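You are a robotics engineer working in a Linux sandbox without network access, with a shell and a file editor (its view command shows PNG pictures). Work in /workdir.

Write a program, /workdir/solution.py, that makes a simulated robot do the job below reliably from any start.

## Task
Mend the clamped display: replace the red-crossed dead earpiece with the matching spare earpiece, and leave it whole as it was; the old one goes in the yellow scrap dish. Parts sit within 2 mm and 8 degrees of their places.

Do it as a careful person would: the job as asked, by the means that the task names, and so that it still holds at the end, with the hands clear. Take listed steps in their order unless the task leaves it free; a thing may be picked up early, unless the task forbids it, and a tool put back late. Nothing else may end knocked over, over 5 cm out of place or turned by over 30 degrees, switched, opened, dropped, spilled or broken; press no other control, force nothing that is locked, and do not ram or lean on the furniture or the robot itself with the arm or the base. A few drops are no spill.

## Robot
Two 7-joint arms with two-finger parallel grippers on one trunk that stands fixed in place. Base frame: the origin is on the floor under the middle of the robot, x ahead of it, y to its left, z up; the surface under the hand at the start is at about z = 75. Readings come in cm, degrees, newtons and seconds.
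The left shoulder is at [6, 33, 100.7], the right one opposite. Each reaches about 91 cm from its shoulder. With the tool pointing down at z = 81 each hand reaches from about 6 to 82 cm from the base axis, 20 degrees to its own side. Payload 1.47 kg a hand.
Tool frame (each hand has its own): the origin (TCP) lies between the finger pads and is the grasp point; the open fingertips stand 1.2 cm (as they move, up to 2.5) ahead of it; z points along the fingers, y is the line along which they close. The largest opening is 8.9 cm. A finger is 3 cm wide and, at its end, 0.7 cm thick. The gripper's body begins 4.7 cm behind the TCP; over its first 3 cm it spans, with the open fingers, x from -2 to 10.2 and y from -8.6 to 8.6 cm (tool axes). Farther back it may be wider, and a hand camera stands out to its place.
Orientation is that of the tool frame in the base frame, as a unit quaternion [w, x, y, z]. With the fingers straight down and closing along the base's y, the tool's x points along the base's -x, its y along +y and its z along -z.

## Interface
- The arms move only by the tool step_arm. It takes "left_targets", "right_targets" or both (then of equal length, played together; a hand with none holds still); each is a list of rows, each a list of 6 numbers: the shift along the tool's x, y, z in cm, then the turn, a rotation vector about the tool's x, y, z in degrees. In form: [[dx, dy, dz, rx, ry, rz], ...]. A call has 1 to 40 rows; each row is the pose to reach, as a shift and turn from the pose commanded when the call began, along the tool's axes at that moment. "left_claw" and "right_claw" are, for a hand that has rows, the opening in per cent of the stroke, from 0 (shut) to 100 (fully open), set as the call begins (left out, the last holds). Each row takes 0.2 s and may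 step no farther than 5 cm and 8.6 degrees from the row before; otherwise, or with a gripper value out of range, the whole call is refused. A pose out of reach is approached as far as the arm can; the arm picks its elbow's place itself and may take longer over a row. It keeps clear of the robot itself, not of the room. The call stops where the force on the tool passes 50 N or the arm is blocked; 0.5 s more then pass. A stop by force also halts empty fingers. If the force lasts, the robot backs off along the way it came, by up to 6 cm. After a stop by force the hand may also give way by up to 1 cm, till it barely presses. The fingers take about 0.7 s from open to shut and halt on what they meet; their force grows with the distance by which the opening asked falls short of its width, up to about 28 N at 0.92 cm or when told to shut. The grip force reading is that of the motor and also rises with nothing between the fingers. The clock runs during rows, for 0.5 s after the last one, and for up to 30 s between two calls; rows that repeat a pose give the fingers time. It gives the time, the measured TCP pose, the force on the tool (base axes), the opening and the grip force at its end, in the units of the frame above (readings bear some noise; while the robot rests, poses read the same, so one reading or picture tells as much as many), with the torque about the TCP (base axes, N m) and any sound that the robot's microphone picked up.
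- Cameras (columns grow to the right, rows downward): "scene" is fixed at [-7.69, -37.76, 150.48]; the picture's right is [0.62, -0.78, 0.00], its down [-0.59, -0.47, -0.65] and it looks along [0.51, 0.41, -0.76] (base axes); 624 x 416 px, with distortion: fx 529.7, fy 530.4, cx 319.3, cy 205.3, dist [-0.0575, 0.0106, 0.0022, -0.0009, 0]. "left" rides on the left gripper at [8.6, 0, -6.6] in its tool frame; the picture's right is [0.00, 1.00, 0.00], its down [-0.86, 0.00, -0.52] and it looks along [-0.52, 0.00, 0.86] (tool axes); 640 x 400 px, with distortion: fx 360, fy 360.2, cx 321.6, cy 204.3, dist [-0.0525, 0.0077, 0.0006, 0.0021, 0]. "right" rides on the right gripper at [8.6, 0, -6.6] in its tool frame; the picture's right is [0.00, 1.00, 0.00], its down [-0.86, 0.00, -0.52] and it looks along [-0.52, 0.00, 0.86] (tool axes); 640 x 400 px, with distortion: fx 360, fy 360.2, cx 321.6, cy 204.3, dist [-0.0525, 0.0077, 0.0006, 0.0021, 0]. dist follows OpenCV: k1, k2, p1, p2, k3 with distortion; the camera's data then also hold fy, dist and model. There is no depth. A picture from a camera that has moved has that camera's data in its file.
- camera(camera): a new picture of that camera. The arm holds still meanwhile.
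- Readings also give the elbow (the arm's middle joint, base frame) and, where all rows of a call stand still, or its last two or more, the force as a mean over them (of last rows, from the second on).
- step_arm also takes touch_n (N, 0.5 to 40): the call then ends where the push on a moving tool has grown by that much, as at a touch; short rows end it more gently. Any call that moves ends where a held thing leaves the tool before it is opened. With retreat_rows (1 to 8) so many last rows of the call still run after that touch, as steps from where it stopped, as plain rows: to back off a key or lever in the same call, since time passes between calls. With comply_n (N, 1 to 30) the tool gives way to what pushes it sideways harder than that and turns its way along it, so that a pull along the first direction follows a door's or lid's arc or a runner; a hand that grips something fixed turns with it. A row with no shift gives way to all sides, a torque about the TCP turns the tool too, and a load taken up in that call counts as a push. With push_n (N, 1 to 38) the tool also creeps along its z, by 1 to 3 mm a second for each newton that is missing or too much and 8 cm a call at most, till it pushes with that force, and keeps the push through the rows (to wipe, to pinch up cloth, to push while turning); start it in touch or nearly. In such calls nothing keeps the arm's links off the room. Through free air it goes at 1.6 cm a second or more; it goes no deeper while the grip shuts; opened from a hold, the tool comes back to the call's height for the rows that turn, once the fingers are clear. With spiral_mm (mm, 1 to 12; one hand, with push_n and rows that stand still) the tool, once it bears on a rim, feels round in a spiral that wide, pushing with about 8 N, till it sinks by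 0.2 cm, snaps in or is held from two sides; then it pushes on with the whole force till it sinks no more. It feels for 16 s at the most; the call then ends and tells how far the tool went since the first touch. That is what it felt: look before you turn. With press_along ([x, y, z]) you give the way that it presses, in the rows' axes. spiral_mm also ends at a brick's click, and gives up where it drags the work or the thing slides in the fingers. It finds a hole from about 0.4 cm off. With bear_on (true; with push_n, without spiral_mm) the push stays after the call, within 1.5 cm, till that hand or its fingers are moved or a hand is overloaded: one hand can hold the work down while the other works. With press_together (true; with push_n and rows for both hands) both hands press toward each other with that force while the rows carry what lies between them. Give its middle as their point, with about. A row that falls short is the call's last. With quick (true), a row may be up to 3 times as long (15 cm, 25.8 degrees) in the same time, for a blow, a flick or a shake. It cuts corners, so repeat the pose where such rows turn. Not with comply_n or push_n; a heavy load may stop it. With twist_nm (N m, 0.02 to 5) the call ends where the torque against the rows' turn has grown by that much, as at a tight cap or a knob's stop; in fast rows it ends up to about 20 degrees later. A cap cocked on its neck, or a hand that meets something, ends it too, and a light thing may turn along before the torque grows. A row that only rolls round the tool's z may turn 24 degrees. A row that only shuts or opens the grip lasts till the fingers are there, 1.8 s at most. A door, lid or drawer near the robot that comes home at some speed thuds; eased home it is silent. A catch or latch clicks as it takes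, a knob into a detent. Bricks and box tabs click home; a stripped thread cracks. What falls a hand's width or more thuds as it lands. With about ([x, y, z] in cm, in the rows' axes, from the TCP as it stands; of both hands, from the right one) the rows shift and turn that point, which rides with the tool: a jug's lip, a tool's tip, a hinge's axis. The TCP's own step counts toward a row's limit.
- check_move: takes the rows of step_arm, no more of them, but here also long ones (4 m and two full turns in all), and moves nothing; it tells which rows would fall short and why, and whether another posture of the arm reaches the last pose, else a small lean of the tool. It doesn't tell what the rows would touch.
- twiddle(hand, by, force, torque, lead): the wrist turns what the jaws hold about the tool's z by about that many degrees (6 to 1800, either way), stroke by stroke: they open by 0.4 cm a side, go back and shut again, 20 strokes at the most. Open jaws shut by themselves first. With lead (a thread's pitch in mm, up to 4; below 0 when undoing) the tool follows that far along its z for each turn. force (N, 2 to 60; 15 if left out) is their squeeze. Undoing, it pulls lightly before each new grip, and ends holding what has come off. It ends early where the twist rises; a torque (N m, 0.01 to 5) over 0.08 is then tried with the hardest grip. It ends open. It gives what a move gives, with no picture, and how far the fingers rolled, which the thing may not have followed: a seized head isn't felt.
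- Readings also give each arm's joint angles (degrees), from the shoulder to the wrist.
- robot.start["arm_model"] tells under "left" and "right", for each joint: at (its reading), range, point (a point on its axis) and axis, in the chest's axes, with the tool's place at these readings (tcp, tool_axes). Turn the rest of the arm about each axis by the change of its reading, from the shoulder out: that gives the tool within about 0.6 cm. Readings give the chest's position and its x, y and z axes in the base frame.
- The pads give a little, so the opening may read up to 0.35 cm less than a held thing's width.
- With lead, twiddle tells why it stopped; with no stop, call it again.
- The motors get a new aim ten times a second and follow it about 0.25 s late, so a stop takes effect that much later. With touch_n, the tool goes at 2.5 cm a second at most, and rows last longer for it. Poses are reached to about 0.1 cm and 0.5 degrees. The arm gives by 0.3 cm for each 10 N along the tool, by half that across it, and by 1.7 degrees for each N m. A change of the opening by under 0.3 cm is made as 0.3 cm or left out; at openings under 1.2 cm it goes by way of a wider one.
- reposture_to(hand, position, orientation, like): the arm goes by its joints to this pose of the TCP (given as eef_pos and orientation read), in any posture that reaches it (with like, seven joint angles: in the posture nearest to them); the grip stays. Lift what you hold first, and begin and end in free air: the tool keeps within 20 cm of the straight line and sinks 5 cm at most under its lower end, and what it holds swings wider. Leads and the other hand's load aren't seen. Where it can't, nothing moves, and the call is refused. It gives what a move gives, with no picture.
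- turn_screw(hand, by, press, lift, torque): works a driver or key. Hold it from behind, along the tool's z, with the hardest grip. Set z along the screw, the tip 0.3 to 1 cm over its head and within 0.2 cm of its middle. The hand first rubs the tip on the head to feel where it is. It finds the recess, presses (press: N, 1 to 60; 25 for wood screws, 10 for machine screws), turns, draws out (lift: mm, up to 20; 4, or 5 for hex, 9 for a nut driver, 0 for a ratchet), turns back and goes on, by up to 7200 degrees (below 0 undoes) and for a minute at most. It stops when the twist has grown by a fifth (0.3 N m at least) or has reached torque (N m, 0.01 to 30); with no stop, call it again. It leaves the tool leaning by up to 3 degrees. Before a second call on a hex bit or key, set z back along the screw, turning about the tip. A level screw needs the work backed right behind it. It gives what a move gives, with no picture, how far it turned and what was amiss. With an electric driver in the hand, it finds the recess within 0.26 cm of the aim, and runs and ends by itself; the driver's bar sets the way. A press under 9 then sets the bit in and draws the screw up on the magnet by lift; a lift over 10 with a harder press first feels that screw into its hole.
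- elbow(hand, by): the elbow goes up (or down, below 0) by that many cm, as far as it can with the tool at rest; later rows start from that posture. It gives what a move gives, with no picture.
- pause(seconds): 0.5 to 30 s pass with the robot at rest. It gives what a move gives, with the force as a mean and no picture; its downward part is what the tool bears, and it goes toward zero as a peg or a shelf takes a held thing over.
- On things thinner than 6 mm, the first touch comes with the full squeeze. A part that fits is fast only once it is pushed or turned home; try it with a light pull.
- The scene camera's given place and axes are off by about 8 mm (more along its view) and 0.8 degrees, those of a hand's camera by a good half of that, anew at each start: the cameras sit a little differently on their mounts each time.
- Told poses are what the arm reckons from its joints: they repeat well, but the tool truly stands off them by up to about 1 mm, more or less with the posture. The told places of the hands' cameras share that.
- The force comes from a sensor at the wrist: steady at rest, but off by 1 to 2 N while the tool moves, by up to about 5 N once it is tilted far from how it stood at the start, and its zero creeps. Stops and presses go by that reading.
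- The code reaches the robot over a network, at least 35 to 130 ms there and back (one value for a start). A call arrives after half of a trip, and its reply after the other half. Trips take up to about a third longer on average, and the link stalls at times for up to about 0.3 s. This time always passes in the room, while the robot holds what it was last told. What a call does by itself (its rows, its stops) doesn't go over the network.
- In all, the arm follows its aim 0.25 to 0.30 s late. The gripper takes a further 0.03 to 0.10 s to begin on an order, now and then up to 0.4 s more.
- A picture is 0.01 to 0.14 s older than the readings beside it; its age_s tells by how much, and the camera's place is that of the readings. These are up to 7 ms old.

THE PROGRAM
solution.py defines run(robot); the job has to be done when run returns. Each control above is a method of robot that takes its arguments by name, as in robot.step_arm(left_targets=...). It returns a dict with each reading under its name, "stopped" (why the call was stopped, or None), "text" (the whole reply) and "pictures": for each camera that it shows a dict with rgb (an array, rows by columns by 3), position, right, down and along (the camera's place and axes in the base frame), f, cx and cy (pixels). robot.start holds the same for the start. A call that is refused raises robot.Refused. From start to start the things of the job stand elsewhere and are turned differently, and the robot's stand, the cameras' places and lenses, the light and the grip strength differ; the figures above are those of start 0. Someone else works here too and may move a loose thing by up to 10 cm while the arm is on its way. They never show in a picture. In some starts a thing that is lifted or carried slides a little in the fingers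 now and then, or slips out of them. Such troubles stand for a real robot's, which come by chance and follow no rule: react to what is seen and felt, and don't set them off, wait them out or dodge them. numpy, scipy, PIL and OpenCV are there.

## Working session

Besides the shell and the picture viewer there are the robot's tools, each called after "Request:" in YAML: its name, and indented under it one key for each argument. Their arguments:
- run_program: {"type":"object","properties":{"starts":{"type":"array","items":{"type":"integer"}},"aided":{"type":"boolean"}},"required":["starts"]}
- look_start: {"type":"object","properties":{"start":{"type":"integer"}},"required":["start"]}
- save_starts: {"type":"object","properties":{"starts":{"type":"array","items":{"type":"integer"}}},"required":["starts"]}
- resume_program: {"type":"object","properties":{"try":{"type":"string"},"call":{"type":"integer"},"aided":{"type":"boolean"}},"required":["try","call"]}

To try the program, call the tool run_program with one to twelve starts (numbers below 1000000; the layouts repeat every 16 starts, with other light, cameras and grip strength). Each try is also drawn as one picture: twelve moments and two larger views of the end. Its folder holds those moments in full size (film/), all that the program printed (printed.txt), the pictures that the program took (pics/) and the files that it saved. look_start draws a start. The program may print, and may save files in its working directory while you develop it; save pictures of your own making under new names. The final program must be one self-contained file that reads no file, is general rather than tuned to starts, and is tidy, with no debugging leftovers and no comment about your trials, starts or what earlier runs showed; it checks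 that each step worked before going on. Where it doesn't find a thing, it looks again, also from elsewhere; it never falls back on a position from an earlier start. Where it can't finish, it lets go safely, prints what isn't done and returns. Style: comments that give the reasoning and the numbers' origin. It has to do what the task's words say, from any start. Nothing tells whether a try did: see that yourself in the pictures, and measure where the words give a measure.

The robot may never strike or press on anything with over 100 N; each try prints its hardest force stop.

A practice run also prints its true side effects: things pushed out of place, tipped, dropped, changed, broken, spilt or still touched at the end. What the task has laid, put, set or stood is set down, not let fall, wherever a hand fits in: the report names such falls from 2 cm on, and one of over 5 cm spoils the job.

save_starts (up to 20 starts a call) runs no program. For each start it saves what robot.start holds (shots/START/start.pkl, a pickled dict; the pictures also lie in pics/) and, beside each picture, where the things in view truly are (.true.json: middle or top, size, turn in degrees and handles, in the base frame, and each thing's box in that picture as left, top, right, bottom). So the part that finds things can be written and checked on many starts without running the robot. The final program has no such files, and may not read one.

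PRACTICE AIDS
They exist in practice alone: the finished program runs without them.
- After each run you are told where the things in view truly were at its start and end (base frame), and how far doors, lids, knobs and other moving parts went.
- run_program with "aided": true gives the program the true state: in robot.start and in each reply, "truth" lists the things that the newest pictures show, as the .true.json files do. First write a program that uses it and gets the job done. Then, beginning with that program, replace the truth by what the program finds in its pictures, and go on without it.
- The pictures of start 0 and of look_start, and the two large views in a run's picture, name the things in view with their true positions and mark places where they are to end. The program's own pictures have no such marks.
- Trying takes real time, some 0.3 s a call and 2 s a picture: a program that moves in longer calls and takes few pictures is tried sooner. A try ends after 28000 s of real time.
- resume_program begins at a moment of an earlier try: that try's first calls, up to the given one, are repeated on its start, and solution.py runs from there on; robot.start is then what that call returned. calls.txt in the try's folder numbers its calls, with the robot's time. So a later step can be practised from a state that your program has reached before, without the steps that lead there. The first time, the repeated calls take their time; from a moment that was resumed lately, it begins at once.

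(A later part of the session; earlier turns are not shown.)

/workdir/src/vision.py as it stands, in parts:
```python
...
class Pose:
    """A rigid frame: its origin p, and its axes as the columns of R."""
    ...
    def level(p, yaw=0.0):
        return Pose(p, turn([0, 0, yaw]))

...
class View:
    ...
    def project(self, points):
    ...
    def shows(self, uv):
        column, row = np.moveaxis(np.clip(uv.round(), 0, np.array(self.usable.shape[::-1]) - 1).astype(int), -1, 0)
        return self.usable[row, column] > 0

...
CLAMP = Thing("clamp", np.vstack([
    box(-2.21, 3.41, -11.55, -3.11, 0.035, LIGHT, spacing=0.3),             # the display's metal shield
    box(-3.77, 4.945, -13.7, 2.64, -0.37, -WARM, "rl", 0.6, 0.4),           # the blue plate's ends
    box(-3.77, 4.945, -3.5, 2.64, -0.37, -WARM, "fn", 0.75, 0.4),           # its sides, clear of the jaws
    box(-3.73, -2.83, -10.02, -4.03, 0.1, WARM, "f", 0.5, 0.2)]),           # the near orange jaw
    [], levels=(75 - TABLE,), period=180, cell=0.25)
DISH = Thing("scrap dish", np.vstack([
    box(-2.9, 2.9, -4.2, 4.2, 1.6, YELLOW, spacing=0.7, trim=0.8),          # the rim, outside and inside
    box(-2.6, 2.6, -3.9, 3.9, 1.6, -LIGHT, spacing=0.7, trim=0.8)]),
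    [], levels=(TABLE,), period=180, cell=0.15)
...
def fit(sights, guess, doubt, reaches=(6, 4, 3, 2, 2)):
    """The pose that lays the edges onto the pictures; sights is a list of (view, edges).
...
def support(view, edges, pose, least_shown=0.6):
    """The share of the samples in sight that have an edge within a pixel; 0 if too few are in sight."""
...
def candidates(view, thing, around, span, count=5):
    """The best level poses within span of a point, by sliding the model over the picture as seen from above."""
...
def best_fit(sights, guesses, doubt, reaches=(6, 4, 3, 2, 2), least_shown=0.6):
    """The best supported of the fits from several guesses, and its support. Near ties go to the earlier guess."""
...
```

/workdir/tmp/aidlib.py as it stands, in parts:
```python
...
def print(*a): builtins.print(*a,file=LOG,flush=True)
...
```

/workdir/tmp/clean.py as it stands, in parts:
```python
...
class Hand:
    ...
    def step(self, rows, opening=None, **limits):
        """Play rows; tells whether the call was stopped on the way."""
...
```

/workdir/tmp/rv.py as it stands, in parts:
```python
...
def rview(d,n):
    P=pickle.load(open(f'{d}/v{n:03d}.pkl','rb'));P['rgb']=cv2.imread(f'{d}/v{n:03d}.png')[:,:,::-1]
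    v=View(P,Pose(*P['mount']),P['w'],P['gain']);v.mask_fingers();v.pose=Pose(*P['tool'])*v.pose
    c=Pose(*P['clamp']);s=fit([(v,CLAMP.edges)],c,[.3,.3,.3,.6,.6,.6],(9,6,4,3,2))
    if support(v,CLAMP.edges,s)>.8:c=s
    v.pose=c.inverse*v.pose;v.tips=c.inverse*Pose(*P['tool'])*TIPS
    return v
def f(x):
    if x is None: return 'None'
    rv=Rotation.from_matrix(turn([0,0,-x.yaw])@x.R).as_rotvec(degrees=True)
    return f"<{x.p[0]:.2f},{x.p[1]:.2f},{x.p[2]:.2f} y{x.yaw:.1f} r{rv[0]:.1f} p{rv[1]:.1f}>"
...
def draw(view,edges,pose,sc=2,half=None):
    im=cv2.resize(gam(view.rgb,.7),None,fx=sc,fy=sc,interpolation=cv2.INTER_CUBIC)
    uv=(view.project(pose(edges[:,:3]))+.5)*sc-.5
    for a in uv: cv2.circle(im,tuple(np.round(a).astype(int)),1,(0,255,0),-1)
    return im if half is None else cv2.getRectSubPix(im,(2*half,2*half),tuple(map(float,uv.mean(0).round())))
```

```bash
cd /workdir; cp tmp/clean.py tmp/good1.py; cat > tmp/sum.py <<'E'
import sys,re,glob
for d in sorted(sum([glob.glob(a) for a in sys.argv[1:]],[])):
    L=open(d+'/log.txt').read().split('\n');ev=[];step=''
    picks=sum('< pick' in l for l in L);pics=sum(l.startswith('    pic') for l in L)
    low=[]
    for i,l in enumerate(L):
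        if l.startswith('>>'): step=' '.join(l.split()[1:3])
        if 'left the tool' in l: ev.append(f'[{step}] SLIP '+re.search('<[^>]*>',l)[0])
        elif 'detect' in l and 'None' in l: ev.append(f'[{step}] none {l.split("None")[1].strip()}')
        elif re.search(r'< (pick|press|calibrate).*= False',l): ev.append(f'[{step}] '+l.strip()[:70])
        elif 'out of reach' in l or 'blocked' in l or 'short' in l: ev.append(f'[{step}] '+l.strip()[-120:])
        elif re.search('heard: (?!pop|snap)',l): ev.append(f'[{step}] '+l[l.index('heard'):][:40])
        elif 'detect' in l:
            s=float(re.findall(r'\[([\d.]+)',l)[0])
            if s<.9: low.append(f'{l.split()[1][:3]}{s}')
        elif l.startswith('    share') and float(l.split()[1])<.8: low.append('m'+step[-4:]+l.split()[1])
    seats=[]
    for k in ('spare','selfie','bracket'):
        m=[l for l in L if l.startswith('  < measure '+k)]
        if m: seats.append(re.search('<([^<>]*) y',m[-1][4:])[1])
    grips=[re.search('in_hand <([^ ]*)',l)[1].split(',')[0] for l in L if 'check_grip' in l]
    print(d.split('/')[-1],'picks',picks,'pics',pics,'seats',seats,'grips',grips,'low',low,open(d+'/printed.txt').read().strip()[-200:].replace('The earpiece is replaced.','OK'))
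    for e in ev[:8]: print('      ',e)
E
python3 tmp/sum.py 'runs/017*'
```

```text
017_start16 picks 6 pics 36 seats ['-0.01,0.01,-0.02', '0.00,-0.01,-0.02', '0.02,-0.01,0.01'] grips ['-0.54', '2.54', '-0.09'] low ['cla0.88', 'mcket0.79'] OK
       [scrap] none [0.48 0.32 0.29 0.25]
017_start20 picks 6 pics 37 seats ['0.02,0.03,-0.00', '0.02,0.00,-0.05', '0.04,-0.01,-0.03'] grips ['-0.60', '2.52', '0.06'] low [] OK
       [find_clamp] none [0.49 0.33 0.33 0.  ]
       [scrap] none [0.51 0.3  0.23 0.21]
017_start21 picks 6 pics 38 seats ['-0.01,-0.03,-0.01', '-0.01,-0.01,-0.00', '0.03,-0.01,-0.04'] grips ['-0.48', '2.45', '0.03'] low ['mlfie0.69', 'mcket0.77'] OK
       [find_clamp] none [0.79 0.46 0.42 0.34]
       [find_clamp] none [0.5  0.44 0.42 0.41]
       [scrap] none [0.54 0.33 0.32 0.31]
017_start25 picks 6 pics 36 seats ['-0.01,-0.02,0.00', '0.02,-0.01,-0.03', '0.01,-0.01,-0.00'] grips ['-0.48', '2.48', '0.01'] low ['scr0.86', 'mlfie0.79'] OK
       [scrap] none [0.57 0.39 0.25 0.24]
017_start26 picks 6 pics 36 seats ['-0.04,-0.02,0.01', '0.02,-0.00,-0.03', '0.05,-0.01,-0.06'] grips ['-0.57', '2.52', '-0.01'] low ['mpare0.71', 'mlfie0.69'] OK
       [scrap] none [0.57 0.47 0.3  0.29]
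017_start29 picks 6 pics 36 seats ['-0.03,-0.02,0.02', '0.00,-0.02,-0.02', '0.03,-0.01,-0.02'] grips ['-0.64', '2.58', '-0.02'] low ['mpare0.78'] OK
       [scrap] none [0.56 0.3  0.3  0.28]
```

```bash
cd /workdir; cat > tmp/t1.py <<'E'
import sys,re;sys.path.insert(0,'/workdir/tmp')
from rv import *
I=[]
for s in (16,20,25,29):
    d=f'/workdir/runs/017_start{s}';L=open(d+'/log.txt').read().split('\n')
    i=[i for i,l in enumerate(L) if 'detect scrap dish None' in l][0];n=int(L[i-2].split()[1])
    m=[l for l in L[:i] if '< scan scrap' in l][0];x,y,z,yaw=map(float,re.search(r'<([-\d.]+),([-\d.]+),([-\d.]+) y([-\d.]+)',m).groups())
    v=rview(d,n);g=Pose.level((x,y,z),yaw);p=fit([(v,DISH.edges)],g,[.5,.5,.4,2,2,10]);print(f(g),f(p),support(v,DISH.edges,p,.1),v.shows(v.project(p(DISH.edges[:,:3]))).mean())
    I.append(draw(v,DISH.edges,p,1))
I+=[cv2.imread(f'/workdir/runs/017_start21/v00{n}.png') for n in (1,2)]
cv2.imwrite('/workdir/tmp/a.png',np.vstack([np.hstack(I[:3]),np.hstack(I[3:])]))
E
python3 tmp/t1.py
```

```text
<-6.86,-18.71,-1.70 y21.1 r0.0 p0.0> <-6.74,-18.80,-1.81 y21.2 r-1.4 p-0.2> 0.48333333333333334 0.7894736842105263Traceback (most recent call last):
  File "/workdir/tmp/t1.py", line 7, in <module>
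    m=[l for l in L[:i] if '< scan scrap' in l][0];x,y,z,yaw=map(float,re.search(r'<([-\d.]+),([-\d.]+),([-\d.]+) y([-\d.]+)',m).groups())
      ~~~~~~~~~~~~~~~~~~~~~~~~~~~~~~~~~~~~~~~~~^^^
IndexError: list index out of range
```

View /workdir/tmp/a.png

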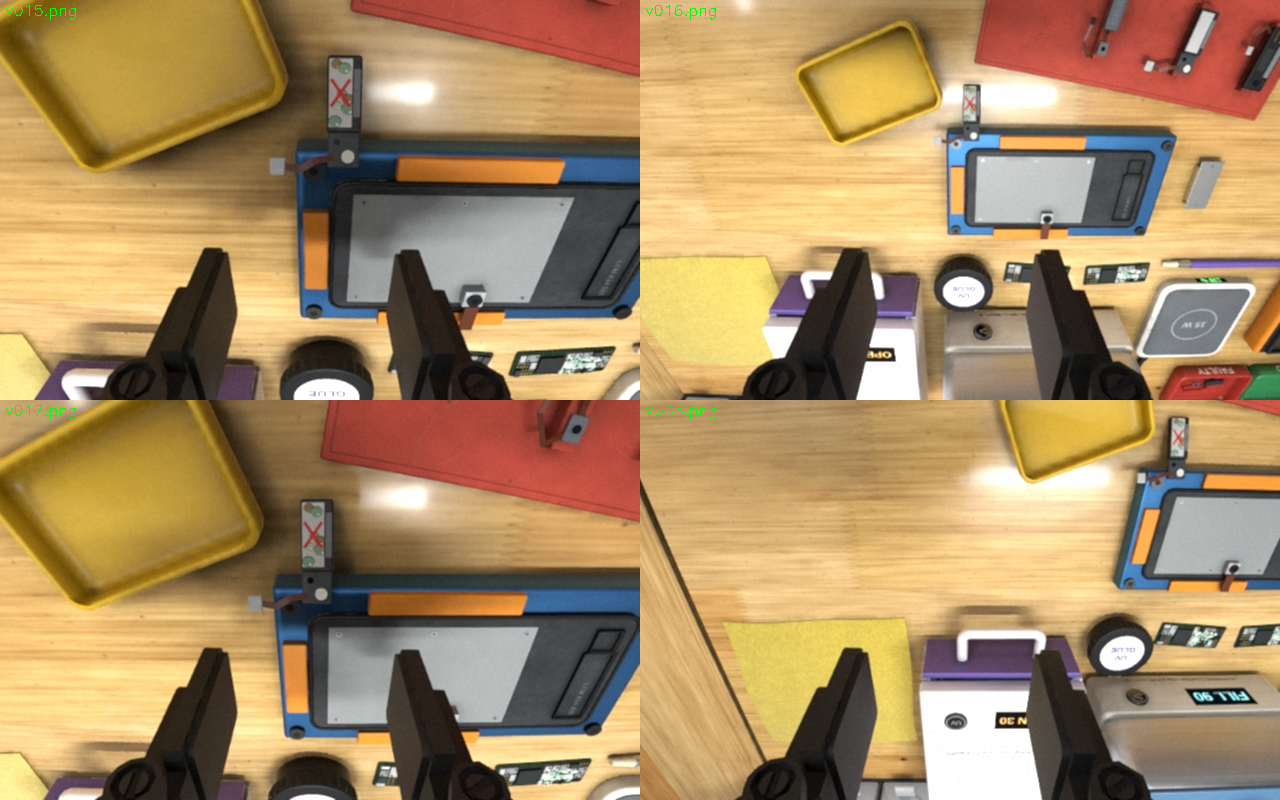

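```bash
cd /workdir; sed -i "s/if 'detect scrap dish None' in l\]\[0\]/if 'detect scrap dish None' in l][-1]/; s#017_start21/v00{n}.png') for n in (1,2)#017_start21/v00{n}.png') for n in (6,7)#" tmp/t1.py; python3 tmp/t1.py; grep -A8 "scan spare" runs/017_start21/log.txt | cut -c1-100 | head -12
```

```text
<-6.86,-18.71,-1.70 y21.1 r0.0 p0.0> <-6.74,-18.80,-1.81 y21.2 r-1.4 p-0.2> 0.48333333333333334 0.7894736842105263
<-10.01,-23.58,-1.53 y-20.5 r0.0 p0.0> <-10.04,-23.50,-1.74 y-20.7 r-0.1 p-0.6> 0.5081967213114754 0.8026315789473685
<1.70,-22.62,-1.50 y25.6 r0.0 p0.0> <1.84,-22.61,-1.75 y25.3 r-1.9 p-0.2> 0.5573770491803278 0.8026315789473685
<-6.35,-24.19,-1.77 y14.5 r0.0 p0.0> <-6.29,-24.34,-1.65 y14.4 r-0.2 p-1.5> 0.5423728813559322 0.7763157894736842
  < scan spare earpiece = <-11.59,0.53,-0.68 y-6.0 r0.9 p-0.1>
      30.0 n9 <-2.97,-22.01,13.99 y-0.0 r-0.1 p0.4> F [0.3, 0.1, 0.2] w 5.28  
    pic 8
    clamp <43.23,-12.99,76.66 y-0.1 r-0.1 p-0.0> 0.99
    detect scrap dish <-1.37,-29.19,-1.36 y22.4 r0.6 p-0.2> [0.91 0.63 0.45 0.43]
  < scan scrap dish = <-1.37,-29.19,-1.36 y22.4 r0.6 p-0.2>
>> set_aside bracket <0.50,6.50,-1.73 y0.0 r0.0 p0.0>
      33.0 n10 <3.92,0.02,2.25 y0.1 r-0.0 p0.1> F [0.4, -0.3, 0.0] w 5.28  
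    pic 9
```

View /workdir/tmp/a.png

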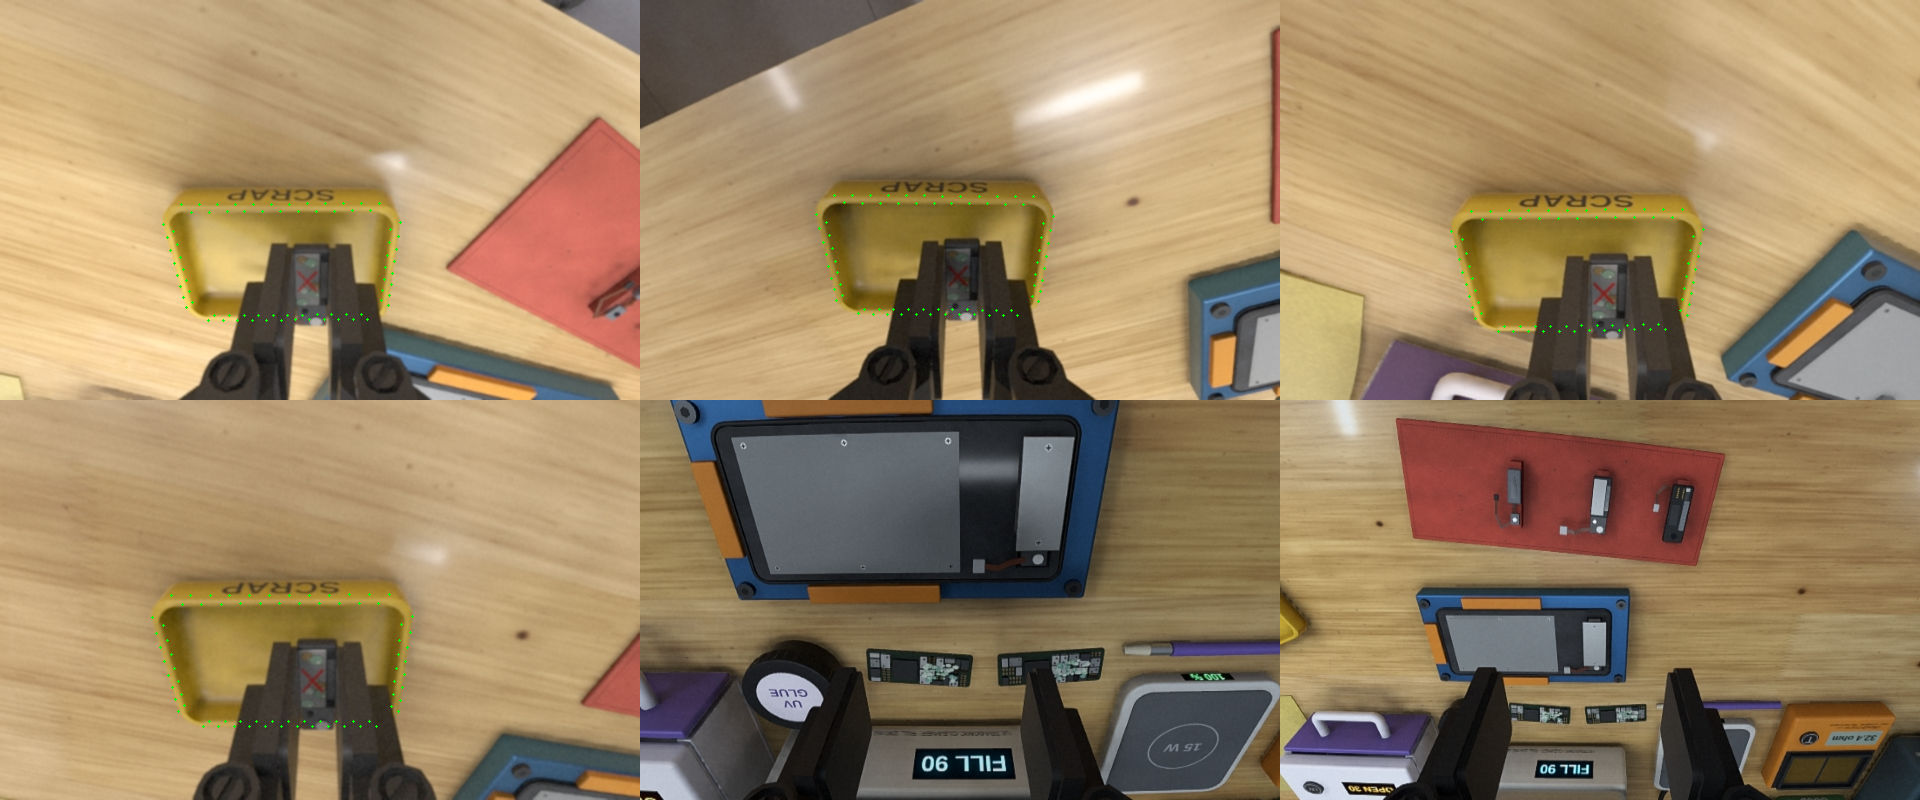

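```bash
cd /workdir; cat > tmp/t1.py <<'E'
import sys,re;sys.path.insert(0,'/workdir/tmp')
from rv import *
I=[];d='/workdir/runs/017_start21'
for n in (1,2,3):
    v=rview(d,n)
    g=next(candidates(v,CLAMP,[50,-15,76.73],28));p,s=best_fit([(v,CLAMP.edges)],[g],[.5,.5,.4,2,2,10]);p2,s2=best_fit([(v,CLAMP.edges)],[g],[1,1,1,2,2,10],(12,8,6,4,3,2,2));print(f(g),f(p),s,f(p2),s2)
    I.append(draw(v,CLAMP.edges,p,1))
cv2.imwrite('/workdir/tmp/a.png',np.hstack(I))
E
python3 tmp/t1.py
```

```text
<43.67,-13.78,76.73 y0.0 r0.0 p0.0> <43.81,-13.53,76.55 y-0.3 r-0.1 p-0.2> 0.7894736842105263 <43.81,-13.53,76.55 y-0.3 r-0.1 p-0.2> 0.7894736842105263
<65.72,-0.17,76.73 y-90.0 r0.0 p0.0> <65.83,-0.30,76.65 y-89.9 r-0.9 p2.7> 0.375 <65.83,-0.31,76.66 y-89.9 r-0.9 p2.6> 0.375
<43.67,-13.78,76.73 y0.0 r0.0 p0.0> <43.78,-13.61,76.58 y-0.4 r-0.3 p-0.3> 0.9605263157894737 <43.79,-13.61,76.57 y-0.4 r-0.3 p-0.3> 0.9605263157894737
```

View /workdir/tmp/a.png

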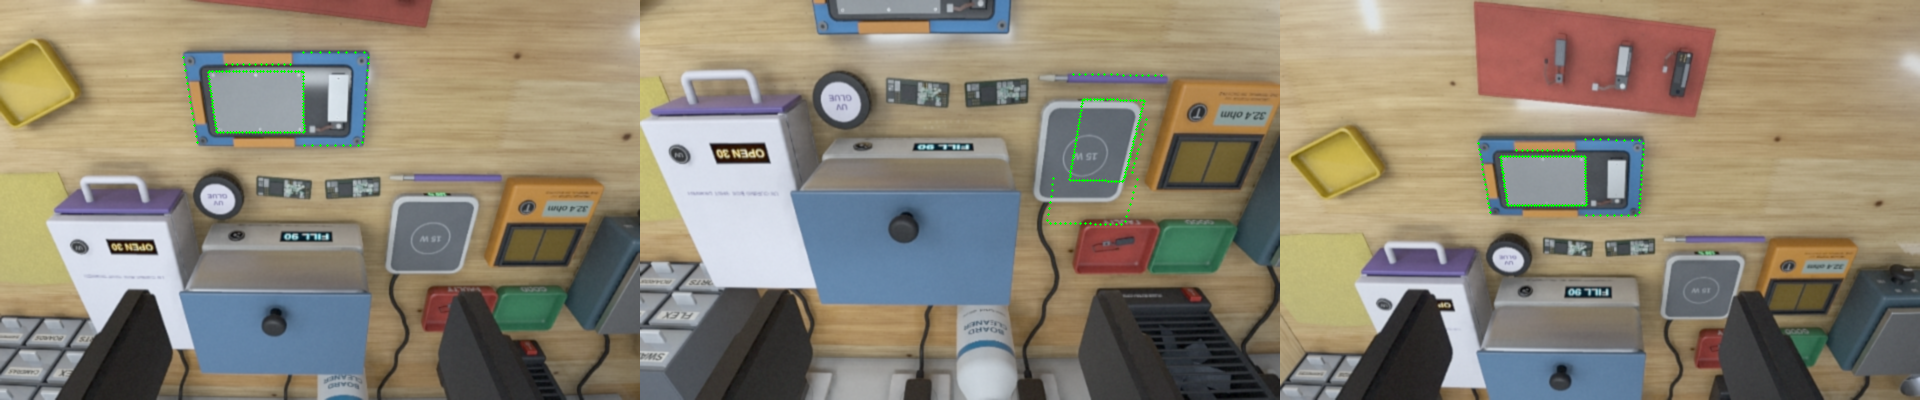

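```bash
cd /workdir; ls; cat tmp/build.sh; wc -l src/*.py; cat src/vision.py
```

```text
__pycache__
pics
runs
shots
solution.py
src
start0
tmp
cd /workdir
cat src/vision.py src/motion.py > tmp/clean.py
if [ "$1" = clean ]; then cp tmp/clean.py solution.py; else cat tmp/clean.py src/debug.py > solution.py; fi
python3 -m py_compile solution.py && wc -l solution.py
  132 src/core.py
   62 src/debug.py
  417 src/motion.py
  336 src/vision.py
  947 total
"""Swap the dead earpiece of a clamped display for the matching spare.

The earpiece lies under the selfie camera's flex, and both lie under a bracket. So the bracket
and the camera come off, the earpieces are swapped, and the two go back and are pressed home.

The right hand does all of it, guided by its own camera. The pockets leave 0.1 cm of play, which
is no more than the arm's own error. Therefore the fingers and the parts are both measured against
the clamp within one picture, and each move of a part is checked by a look and redone if it failed.

Lengths are in cm and angles in degrees. Places are in the clamp's frame: the origin is on the floor
of the display under the bracket's middle, x points away from the robot, y to its left, z up.
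"""
import re
from dataclasses import dataclass

import cv2
import numpy as np
from scipy.spatial.transform import Rotation


# ---------------------------------------------------------------- frames and pictures

def turn(rotvec):
    return Rotation.from_rotvec(rotvec, degrees=True).as_matrix()


def wrap(angle, period=360):
    return (angle + period / 2) % period - period / 2


class Pose:
    """A rigid frame: its origin p, and its axes as the columns of R."""

    def __init__(self, p=(0, 0, 0), R=np.eye(3)):
        self.p, self.R = np.array(p, float), np.array(R, float)

    @staticmethod
    def level(p, yaw=0.0):
        return Pose(p, turn([0, 0, yaw]))

    def __mul__(self, other):
        return Pose(self(other.p), self.R @ other.R)

    def __call__(self, points):
        return np.asarray(points, float) @ self.R.T + self.p

    def at_height(self, z):
        return Pose([*self.p[:2], z], self.R)

    @property
    def inverse(self):
        return Pose(-self.R.T @ self.p, self.R.T)

    @property
    def yaw(self):
        return np.degrees(np.arctan2(self.R[1, 0], self.R[0, 0]))

    @property
    def tilt(self):
        return np.degrees(np.arccos(np.clip(self.R[2, 2], -1, 1)))


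def finger_length(opening):
    """How far past the TCP the pads' lower edges are seen; the fingers swing back as they open."""
    return np.interp(opening, [0, 1.3, 2.7, 3.6, 5.3, 8.9], [2.1, 2.195, 2.185, 2.125, 1.915, 0.915])


class View:
    """A picture of the hand camera. Its pose (x right, y down, z ahead) starts out in the tool's frame."""

    def __init__(self, picture, mount, opening, gain=1.0):
        self.rgb = cv2.GaussianBlur((picture["rgb"] * gain).astype(np.float32), (0, 0), 0.7)
        self.pose, self.opening = mount, opening
        self.focal = np.array([picture["f"], picture.get("fy", picture["f"])])
        self.centre = np.array([picture["cx"], picture["cy"]])
        self.dist = picture.get("dist", np.zeros(5))
        self.usable = np.zeros(self.rgb.shape[:2], np.uint8)
        self.usable[3:-3, 3:-3] = 1

    def mask_fingers(self):
        """Rule out what the fingers cover: they are 3.2 wide, 0.7 thick at the tip and 2 thick 6 further back."""
        for side in (-1, 1):
            corners = np.array([(x, side * (self.opening / 2 + out), finger_length(self.opening) - back)
                                for x in (-1.6, 1.6) for out, back in ((0, 0), (0.7, 0), (0, 6), (2, 6))])
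            cv2.fillConvexPoly(self.usable, cv2.convexHull(self.project(corners).round().astype(np.int32)), 0)

    def project(self, points):
        c = (points - self.pose.p) @ self.pose.R
        depth = np.maximum(c[..., 2], 1e-3)
        x, y = np.clip(c[..., 0] / depth, -1.5, 1.5), np.clip(c[..., 1] / depth, -1.5, 1.5)
        k1, k2, p1, p2, k3 = self.dist
        r2 = x * x + y * y
        s = 1 + r2 * (k1 + r2 * (k2 + r2 * k3))
        bent = [x * s + 2 * p1 * x * y + p2 * (r2 + 2 * x * x), y * s + 2 * p2 * x * y + p1 * (r2 + 2 * y * y)]
        return np.stack(bent, -1) * self.focal + self.centre

    def shows(self, uv):
        column, row = np.moveaxis(np.clip(uv.round(), 0, np.array(self.usable.shape[::-1]) - 1).astype(int), -1, 0)
        return self.usable[row, column] > 0

    def colour(self, uv):
        """Colours at a two-dimensional array of pixel places."""
        return cv2.remap(self.rgb, uv.astype(np.float32), None, cv2.INTER_CUBIC, borderMode=cv2.BORDER_REPLICATE)

    def mean_colour(self, points):
        return self.colour(self.project(points)[None])[0].mean(0)


# ---------------------------------------------------------------- what the things look like

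# An edge's contrast weighs red, green and blue. The sum is higher on the edge's left, which is the
# inside of a box or disc. EITHER stands for an outline whose background may be lighter or darker.
LIGHT = np.array([1, 1, 1]) / 3
WARM = np.array([0.5, 0, -0.5])
YELLOW = np.array([0.25, 0.25, -0.7])
STEEL = np.array([-0.4, 0, 1])      # bare metal is bluer than wood and lighter than black plastic
EITHER = np.zeros(3)


def line(a, b, contrast, count=6, trim=0.1):
    """Samples of a straight edge, as rows of point, direction and contrast."""
    a, b = np.array(a, float), np.array(b, float)
    length = np.linalg.norm(b - a)
    along = (b - a) / length
    return np.array([np.r_[a + s * along, along, contrast] for s in np.linspace(trim, length - trim, count)])


def box(x0, x1, y0, y1, z, contrast, sides="rfln", spacing=0.25, trim=0.1):
    """Samples of a level rectangle's right, far, left and near sides."""
    ends = {"r": ((x0, y0), (x1, y0)), "f": ((x1, y0), (x1, y1)), "l": ((x1, y1), (x0, y1)), "n": ((x0, y1), (x0, y0))}
    return np.vstack([line((*a, z), (*b, z), contrast, max(2, round(np.hypot(*np.subtract(a, b)) / spacing)), trim)
                      for a, b in (ends[side] for side in sides)])


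def disc(x, y, z, radius, contrast, count):
    a = np.arange(count) * 2 * np.pi / count
    return np.array([np.r_[x + radius * c, y + radius * s, z, -s, c, 0, contrast] for c, s in zip(np.cos(a), np.sin(a))])


def patch(x0, x1, y0, y1, z):
    return np.array([(x, y, z) for x in np.linspace(x0, x1, 4) for y in np.linspace(y0, y1, 3)])


def finger_edges(opening):
    """The dark fingers' tips and outer sides, on the face that the camera sees (tool frame)."""
    x, y, z = 1.6, opening / 2 + 0.7, finger_length(opening)
    return np.vstack([line((x, y, z), (x, y - 0.45, z), -LIGHT, 5), line((x, 0.45 - y, z), (x, -y, z), -LIGHT, 5),
                      line((x, y, z - 1.3), (x, y, z), -LIGHT, 8), line((x, -y, z), (x, -y, z - 1.3), -LIGHT, 8)])


TABLE, DISH_FLOOR, MAT = -1.73, -1.33, -1.43
BESIDE = -1.2       # midway between the table and the mat's ribs (-0.73), on which the spares lie


@dataclass(eq=False)
class Thing:
    """A model. A part's frame is the clamp's while the part is in its seat, so its foot is at z = 0."""
    name: str
    edges: np.ndarray
    tints: list             # (points, least, most): bounds on their (red - green) / (red + green)
    levels: tuple = (0.0, BESIDE)   # heights that its foot may stand at
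    period: float = 360             # it looks the same when turned by this much
    cell: float = 0.08              # step of the search for it
    width: float = 0.0              # across the fingers
    height: float = 0.0
    grip_x: float = 0.0             # where the fingers' middle goes
    clearance: float = 0.0          # height that it is carried at
    body: tuple = (0.0, 0.0)        # from where to where along x it can be gripped

    @property
    def middle(self):
        return self.edges[:, :3].mean(0)


GREY = (-0.06, 0.06)

# All sizes were measured on the things themselves, in close pictures from known places.
SHIELD_MIDDLE = patch(-1, 0.5, -11, -8.5, 0.03)
CLAMP = Thing("clamp", np.vstack([
    box(-2.21, 3.41, -11.55, -3.11, 0.035, LIGHT, spacing=0.3),             # the display's metal shield
    box(-3.77, 4.945, -13.7, 2.64, -0.37, -WARM, "rl", 0.6, 0.4),           # the blue plate's ends
    box(-3.77, 4.945, -3.5, 2.64, -0.37, -WARM, "fn", 0.75, 0.4),           # its sides, clear of the jaws
    box(-3.73, -2.83, -10.02, -4.03, 0.1, WARM, "f", 0.5, 0.2)]),           # the near orange jaw
    [], levels=(75 - TABLE,), period=180, cell=0.25)
DISH = Thing("scrap dish", np.vstack([
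    box(-2.9, 2.9, -4.2, 4.2, 1.6, YELLOW, spacing=0.7, trim=0.8),          # the rim, outside and inside
    box(-2.6, 2.6, -3.9, 3.9, 1.6, -LIGHT, spacing=0.7, trim=0.8)]),
    [], levels=(TABLE,), period=180, cell=0.15)
BRACKET = Thing("bracket", np.vstack([
    box(-2.1, 2.1, -0.885, 0.885, 0.745, STEEL, "rl", 0.35),
    box(-2.1, 2.1, -0.885, 0.885, 0.745, STEEL, "fn", 0.15)]),
    [(patch(-1.4, 1.4, -0.6, 0.6, 0.745), *GREY)],
    period=180, width=1.77, height=0.745, clearance=1.4, body=(-2.1, 2.1))
# The camera is held by the fingers' far end, so that they stay clear of the earpiece next to it.
CAMERA = Thing("selfie camera", np.vstack([
    disc(-1.505, 0, 0.57, 0.34, -LIGHT, 12)[2:-1],                          # the lens, but for where the flex begins
    box(-1.98, -1.05, -0.46, 0.46, 0.53, EITHER, "rl", 0.2),                # its cube
    box(-1.05, 0.38, -0.3, 0.3, 0.63, EITHER, "rfl", 0.17)]),               # the brown flex
    [(patch(-0.8, 0.1, -0.12, 0.12, 0.58), 0.08, 0.45), (patch(-1.65, -1.4, -0.12, 0.12, 0.57), -0.2, 0.08)],
    cell=0.06, width=0.92, height=0.6, grip_x=-2.5, clearance=0.6, body=(-1.98, -1.05))
# Of the spares, only the matching one has the dead one's plate, dots and connector.
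EARPIECE = np.vstack([
    box(-0.65, 1.68, -0.565, 0.252, 0.45, LIGHT, "fln", 0.2),               # the bright plate
    box(-0.65, 1.68, -0.565, 0.252, 0.45, EITHER, "r", 0.3),
    disc(2.645, 0.137, 0.4, 0.23, LIGHT, 10),                               # the two sensors
    disc(2.167, -0.26, 0.305, 0.124, -LIGHT, 4),
    box(2.67, 3.31, -2.57, -2.065, 0.32, EITHER, "rfl")])                   # the connector
CROSS = patch(0.4, 0.6, -0.2, -0.1, 0.45)
DEAD = Thing("dead earpiece", EARPIECE, [(CROSS, 0.09, 1)], width=1.2, height=0.45, grip_x=0.65, clearance=0.95, body=(-0.85, 1.75))
SPARE = Thing("spare earpiece", EARPIECE, [(CROSS, *GREY)], width=1.2, height=0.45, grip_x=0.65, clearance=0.95, body=(-0.85, 1.75))


# ---------------------------------------------------------------- finding them in pictures

def find_edges(view, edges, pose, reach):
    """For each sample, the strongest fitting step within reach pixels across its edge, and its height."""
    uv = view.project(pose(edges[:, :3]))
    along = view.project(pose(edges[:, :3] + 0.01 * edges[:, 3:6])) - uv
    along /= np.linalg.norm(along, axis=1, keepdims=True) + 1e-9
    across = np.c_[along[:, 1], -along[:, 0]]
    offsets = np.arange(-reach - 1, reach + 1.01, 0.5)
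    profile = sum(view.colour((uv + k * along)[:, None] + offsets[:, None] * across[:, None]) for k in (-1, 0, 1)) / 3
    step = profile[:, 2:] - profile[:, :-2]
    signed = edges[:, 6:].any(1)[:, None]
    step = np.where(signed, np.einsum("nsc,nc->ns", step, edges[:, 6:]), np.sqrt((step ** 2).mean(2)))
    best = step[:, 1:-1].argmax(1) + 1
    a, b, c = (step[np.arange(len(best)), best + k] for k in (-1, 0, 1))
    peak = offsets[best + 1] + 0.5 * np.clip(0.5 * (a - c) / np.minimum(a - 2 * b + c, -1e-6), -1, 1)
    return uv + peak[:, None] * across, across, b * ((b >= a) & (b >= c) & view.shows(uv))


def fit(sights, guess, doubt, reaches=(6, 4, 3, 2, 2)):
    """The pose that lays the edges onto the pictures; sights is a list of (view, edges).

    doubt tells how far the guess may be off: along x, y and z, then turned about them.
    """
    def moved(d):
        return Pose(guess.p + d[:3], turn(d[3:]) @ guess.R)

    def misses(d):
        pose = moved(d)
        return np.concatenate([((view.project(pose(edges[:, :3])) - uv) * across).sum(1)
                               for (view, edges), (uv, across, _) in zip(sights, matches)])

    d, stiffness = np.zeros(6), 1 / np.array(doubt, float) ** 2
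    for reach in reaches:
        matches = [find_edges(view, edges, moved(d), reach) for view, edges in sights]
        found = np.concatenate([height for *_, height in matches]) > 2     # grey levels per pixel; below is grain
        J = np.stack([misses(d + 1e-4 * e) - misses(d) for e in np.eye(6)], 1) / 1e-4
        for _ in range(4):
            miss = misses(d)
            weight = found / (1 + (miss / max(0.5, reach / 4)) ** 2) / 0.5 ** 2    # edges are good to 0.5 pixel
            d = d - np.linalg.solve(J.T @ (J * weight[:, None]) + np.diag(stiffness), J.T @ (weight * miss) + stiffness * d)
    return moved(d)


def support(view, edges, pose, least_shown=0.6):
    """The share of the samples in sight that have an edge within a pixel; 0 if too few are in sight."""
    expected = view.project(pose(edges[:, :3]))
    shown = view.shows(expected)
    uv, _, height = find_edges(view, edges, pose, 2)
    good = (height > 2) & (np.linalg.norm(uv - expected, axis=1) < 1)
    return good[shown].mean() if shown.mean() >= least_shown else 0.0


def tints_agree(view, thing, pose):
    for points, least, most in thing.tints:
        red, green, _ = view.mean_colour(pose(points))
        if not least < (red - green) / (red + green + 1) < most:
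            return False
    return True


def candidates(view, thing, around, span, count=5):
    """The best level poses within span of a point, by sliding the model over the picture as seen from above."""
    edges, cell = thing.edges, thing.cell
    middle = thing.middle
    inner, margin = int(span / cell), int(np.linalg.norm(edges[:, :3] - middle, axis=1).max() / cell) + 2
    steps = np.arange(-inner - margin, inner + margin + 1) * cell
    x, y = np.meshgrid(around[0] + steps, around[1] + steps, indexing="ij")
    uv = view.project(np.dstack([x, y, np.full_like(x, around[2] + middle[2])]))
    slopes = np.array(np.gradient(cv2.GaussianBlur(view.colour(uv), (0, 0), 1), axis=(0, 1)))
    # Only a slope's direction counts, so light and shade don't matter; the 2 keeps grain from counting.
    slopes *= (view.shows(uv) / (np.sqrt((slopes ** 2).sum(0).mean(2)) + 2))[..., None]
    answers, size = {}, 2 * inner + 1
    best, best_yaw = np.zeros((size, size), np.float32), np.zeros((size, size))
    for yaw in np.arange(-thing.period / 2, thing.period / 2, 6):
        R, total = turn([0, 0, yaw]), np.zeros_like(best)
        for edge in edges:
            i, j = margin + np.round(R[:2] @ (edge[:3] - middle) / cell).astype(int)
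            heading = round((np.degrees(np.arctan2(edge[4], edge[3])) + yaw) / 22.5) % 16
            key = (heading, *edge[6:])
            if key not in answers:
                rise = np.tensordot(turn([0, 0, 22.5 * heading])[:2, 1], slopes, 1)
                strength = np.sqrt((rise ** 2).mean(2))
                answer = np.clip(2 * rise @ edge[6:], -strength, strength) if edge[6:].any() else strength
                answers[key] = answer.astype(np.float32)
            total += answers[key][i:i + size, j:j + size]
        best_yaw[total > best] = yaw
        best = np.maximum(best, total)
    peaks = np.argwhere((best > 0) & (best == cv2.dilate(best, np.ones((9, 9), np.uint8))))
    for i, j in peaks[np.argsort(-best[tuple(peaks.T)])[:count]]:
        place = [x[margin + i, 0], y[0, margin + j], around[2]]
        yield Pose.level(place, best_yaw[i, j]) * Pose([-middle[0], -middle[1], 0])


def best_fit(sights, guesses, doubt, reaches=(6, 4, 3, 2, 2), least_shown=0.6):
    """The best supported of the fits from several guesses, and its support. Near ties go to the earlier guess."""
    best, best_share = None, -1.0
    for guess in guesses:
        pose = fit(sights, guess, doubt, reaches)
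        share = min(support(view, edges, pose, least_shown) for view, edges in sights)
        if share > best_share + 0.03:
            best, best_share = pose, share
        if best_share > 0.97:
            break
    return best, best_share


def leanings(thing, pose):
    """The thing tipped about its middle to each side, as when it has fallen against an edge."""
    middle = Pose(thing.middle)
    return [pose * middle * Pose(R=turn(tip)) * middle.inverse for tip in ((0, 25, 0), (0, -25, 0), (25, 0, 0), (-25, 0, 0))]


def detect(view, thing, around, span):
    """The thing's pose if the picture shows it within span of a point (x, y), else None."""
    sights = [(view, thing.edges)]
    guesses = [guess for level in thing.levels for guess in candidates(view, thing, [*around[:2], level], span)]
    finds = [best_fit(sights, [guess], [0.5, 0.5, 0.4, 2, 2, 10]) for guess in guesses]
    finds = [(pose, share) for pose, share in finds if tints_agree(view, thing, pose)]
    if thing.width and all(share < 0.9 for _, share in finds):
        tipped = [best_fit(sights, leanings(thing, pose), [0.7, 0.7, 0.7, 15, 15, 10]) for pose, share in finds if share > 0.4]
        finds += [(pose, share - 0.05) for pose, share in tipped if tints_agree(view, thing, pose)]     # freer, so trusted less
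    pose, share = max(finds, key=lambda find: find[1], default=(None, 0))
    return pose if share > 0.8 else None      # lookalikes have up to 0.75 of the edges
```

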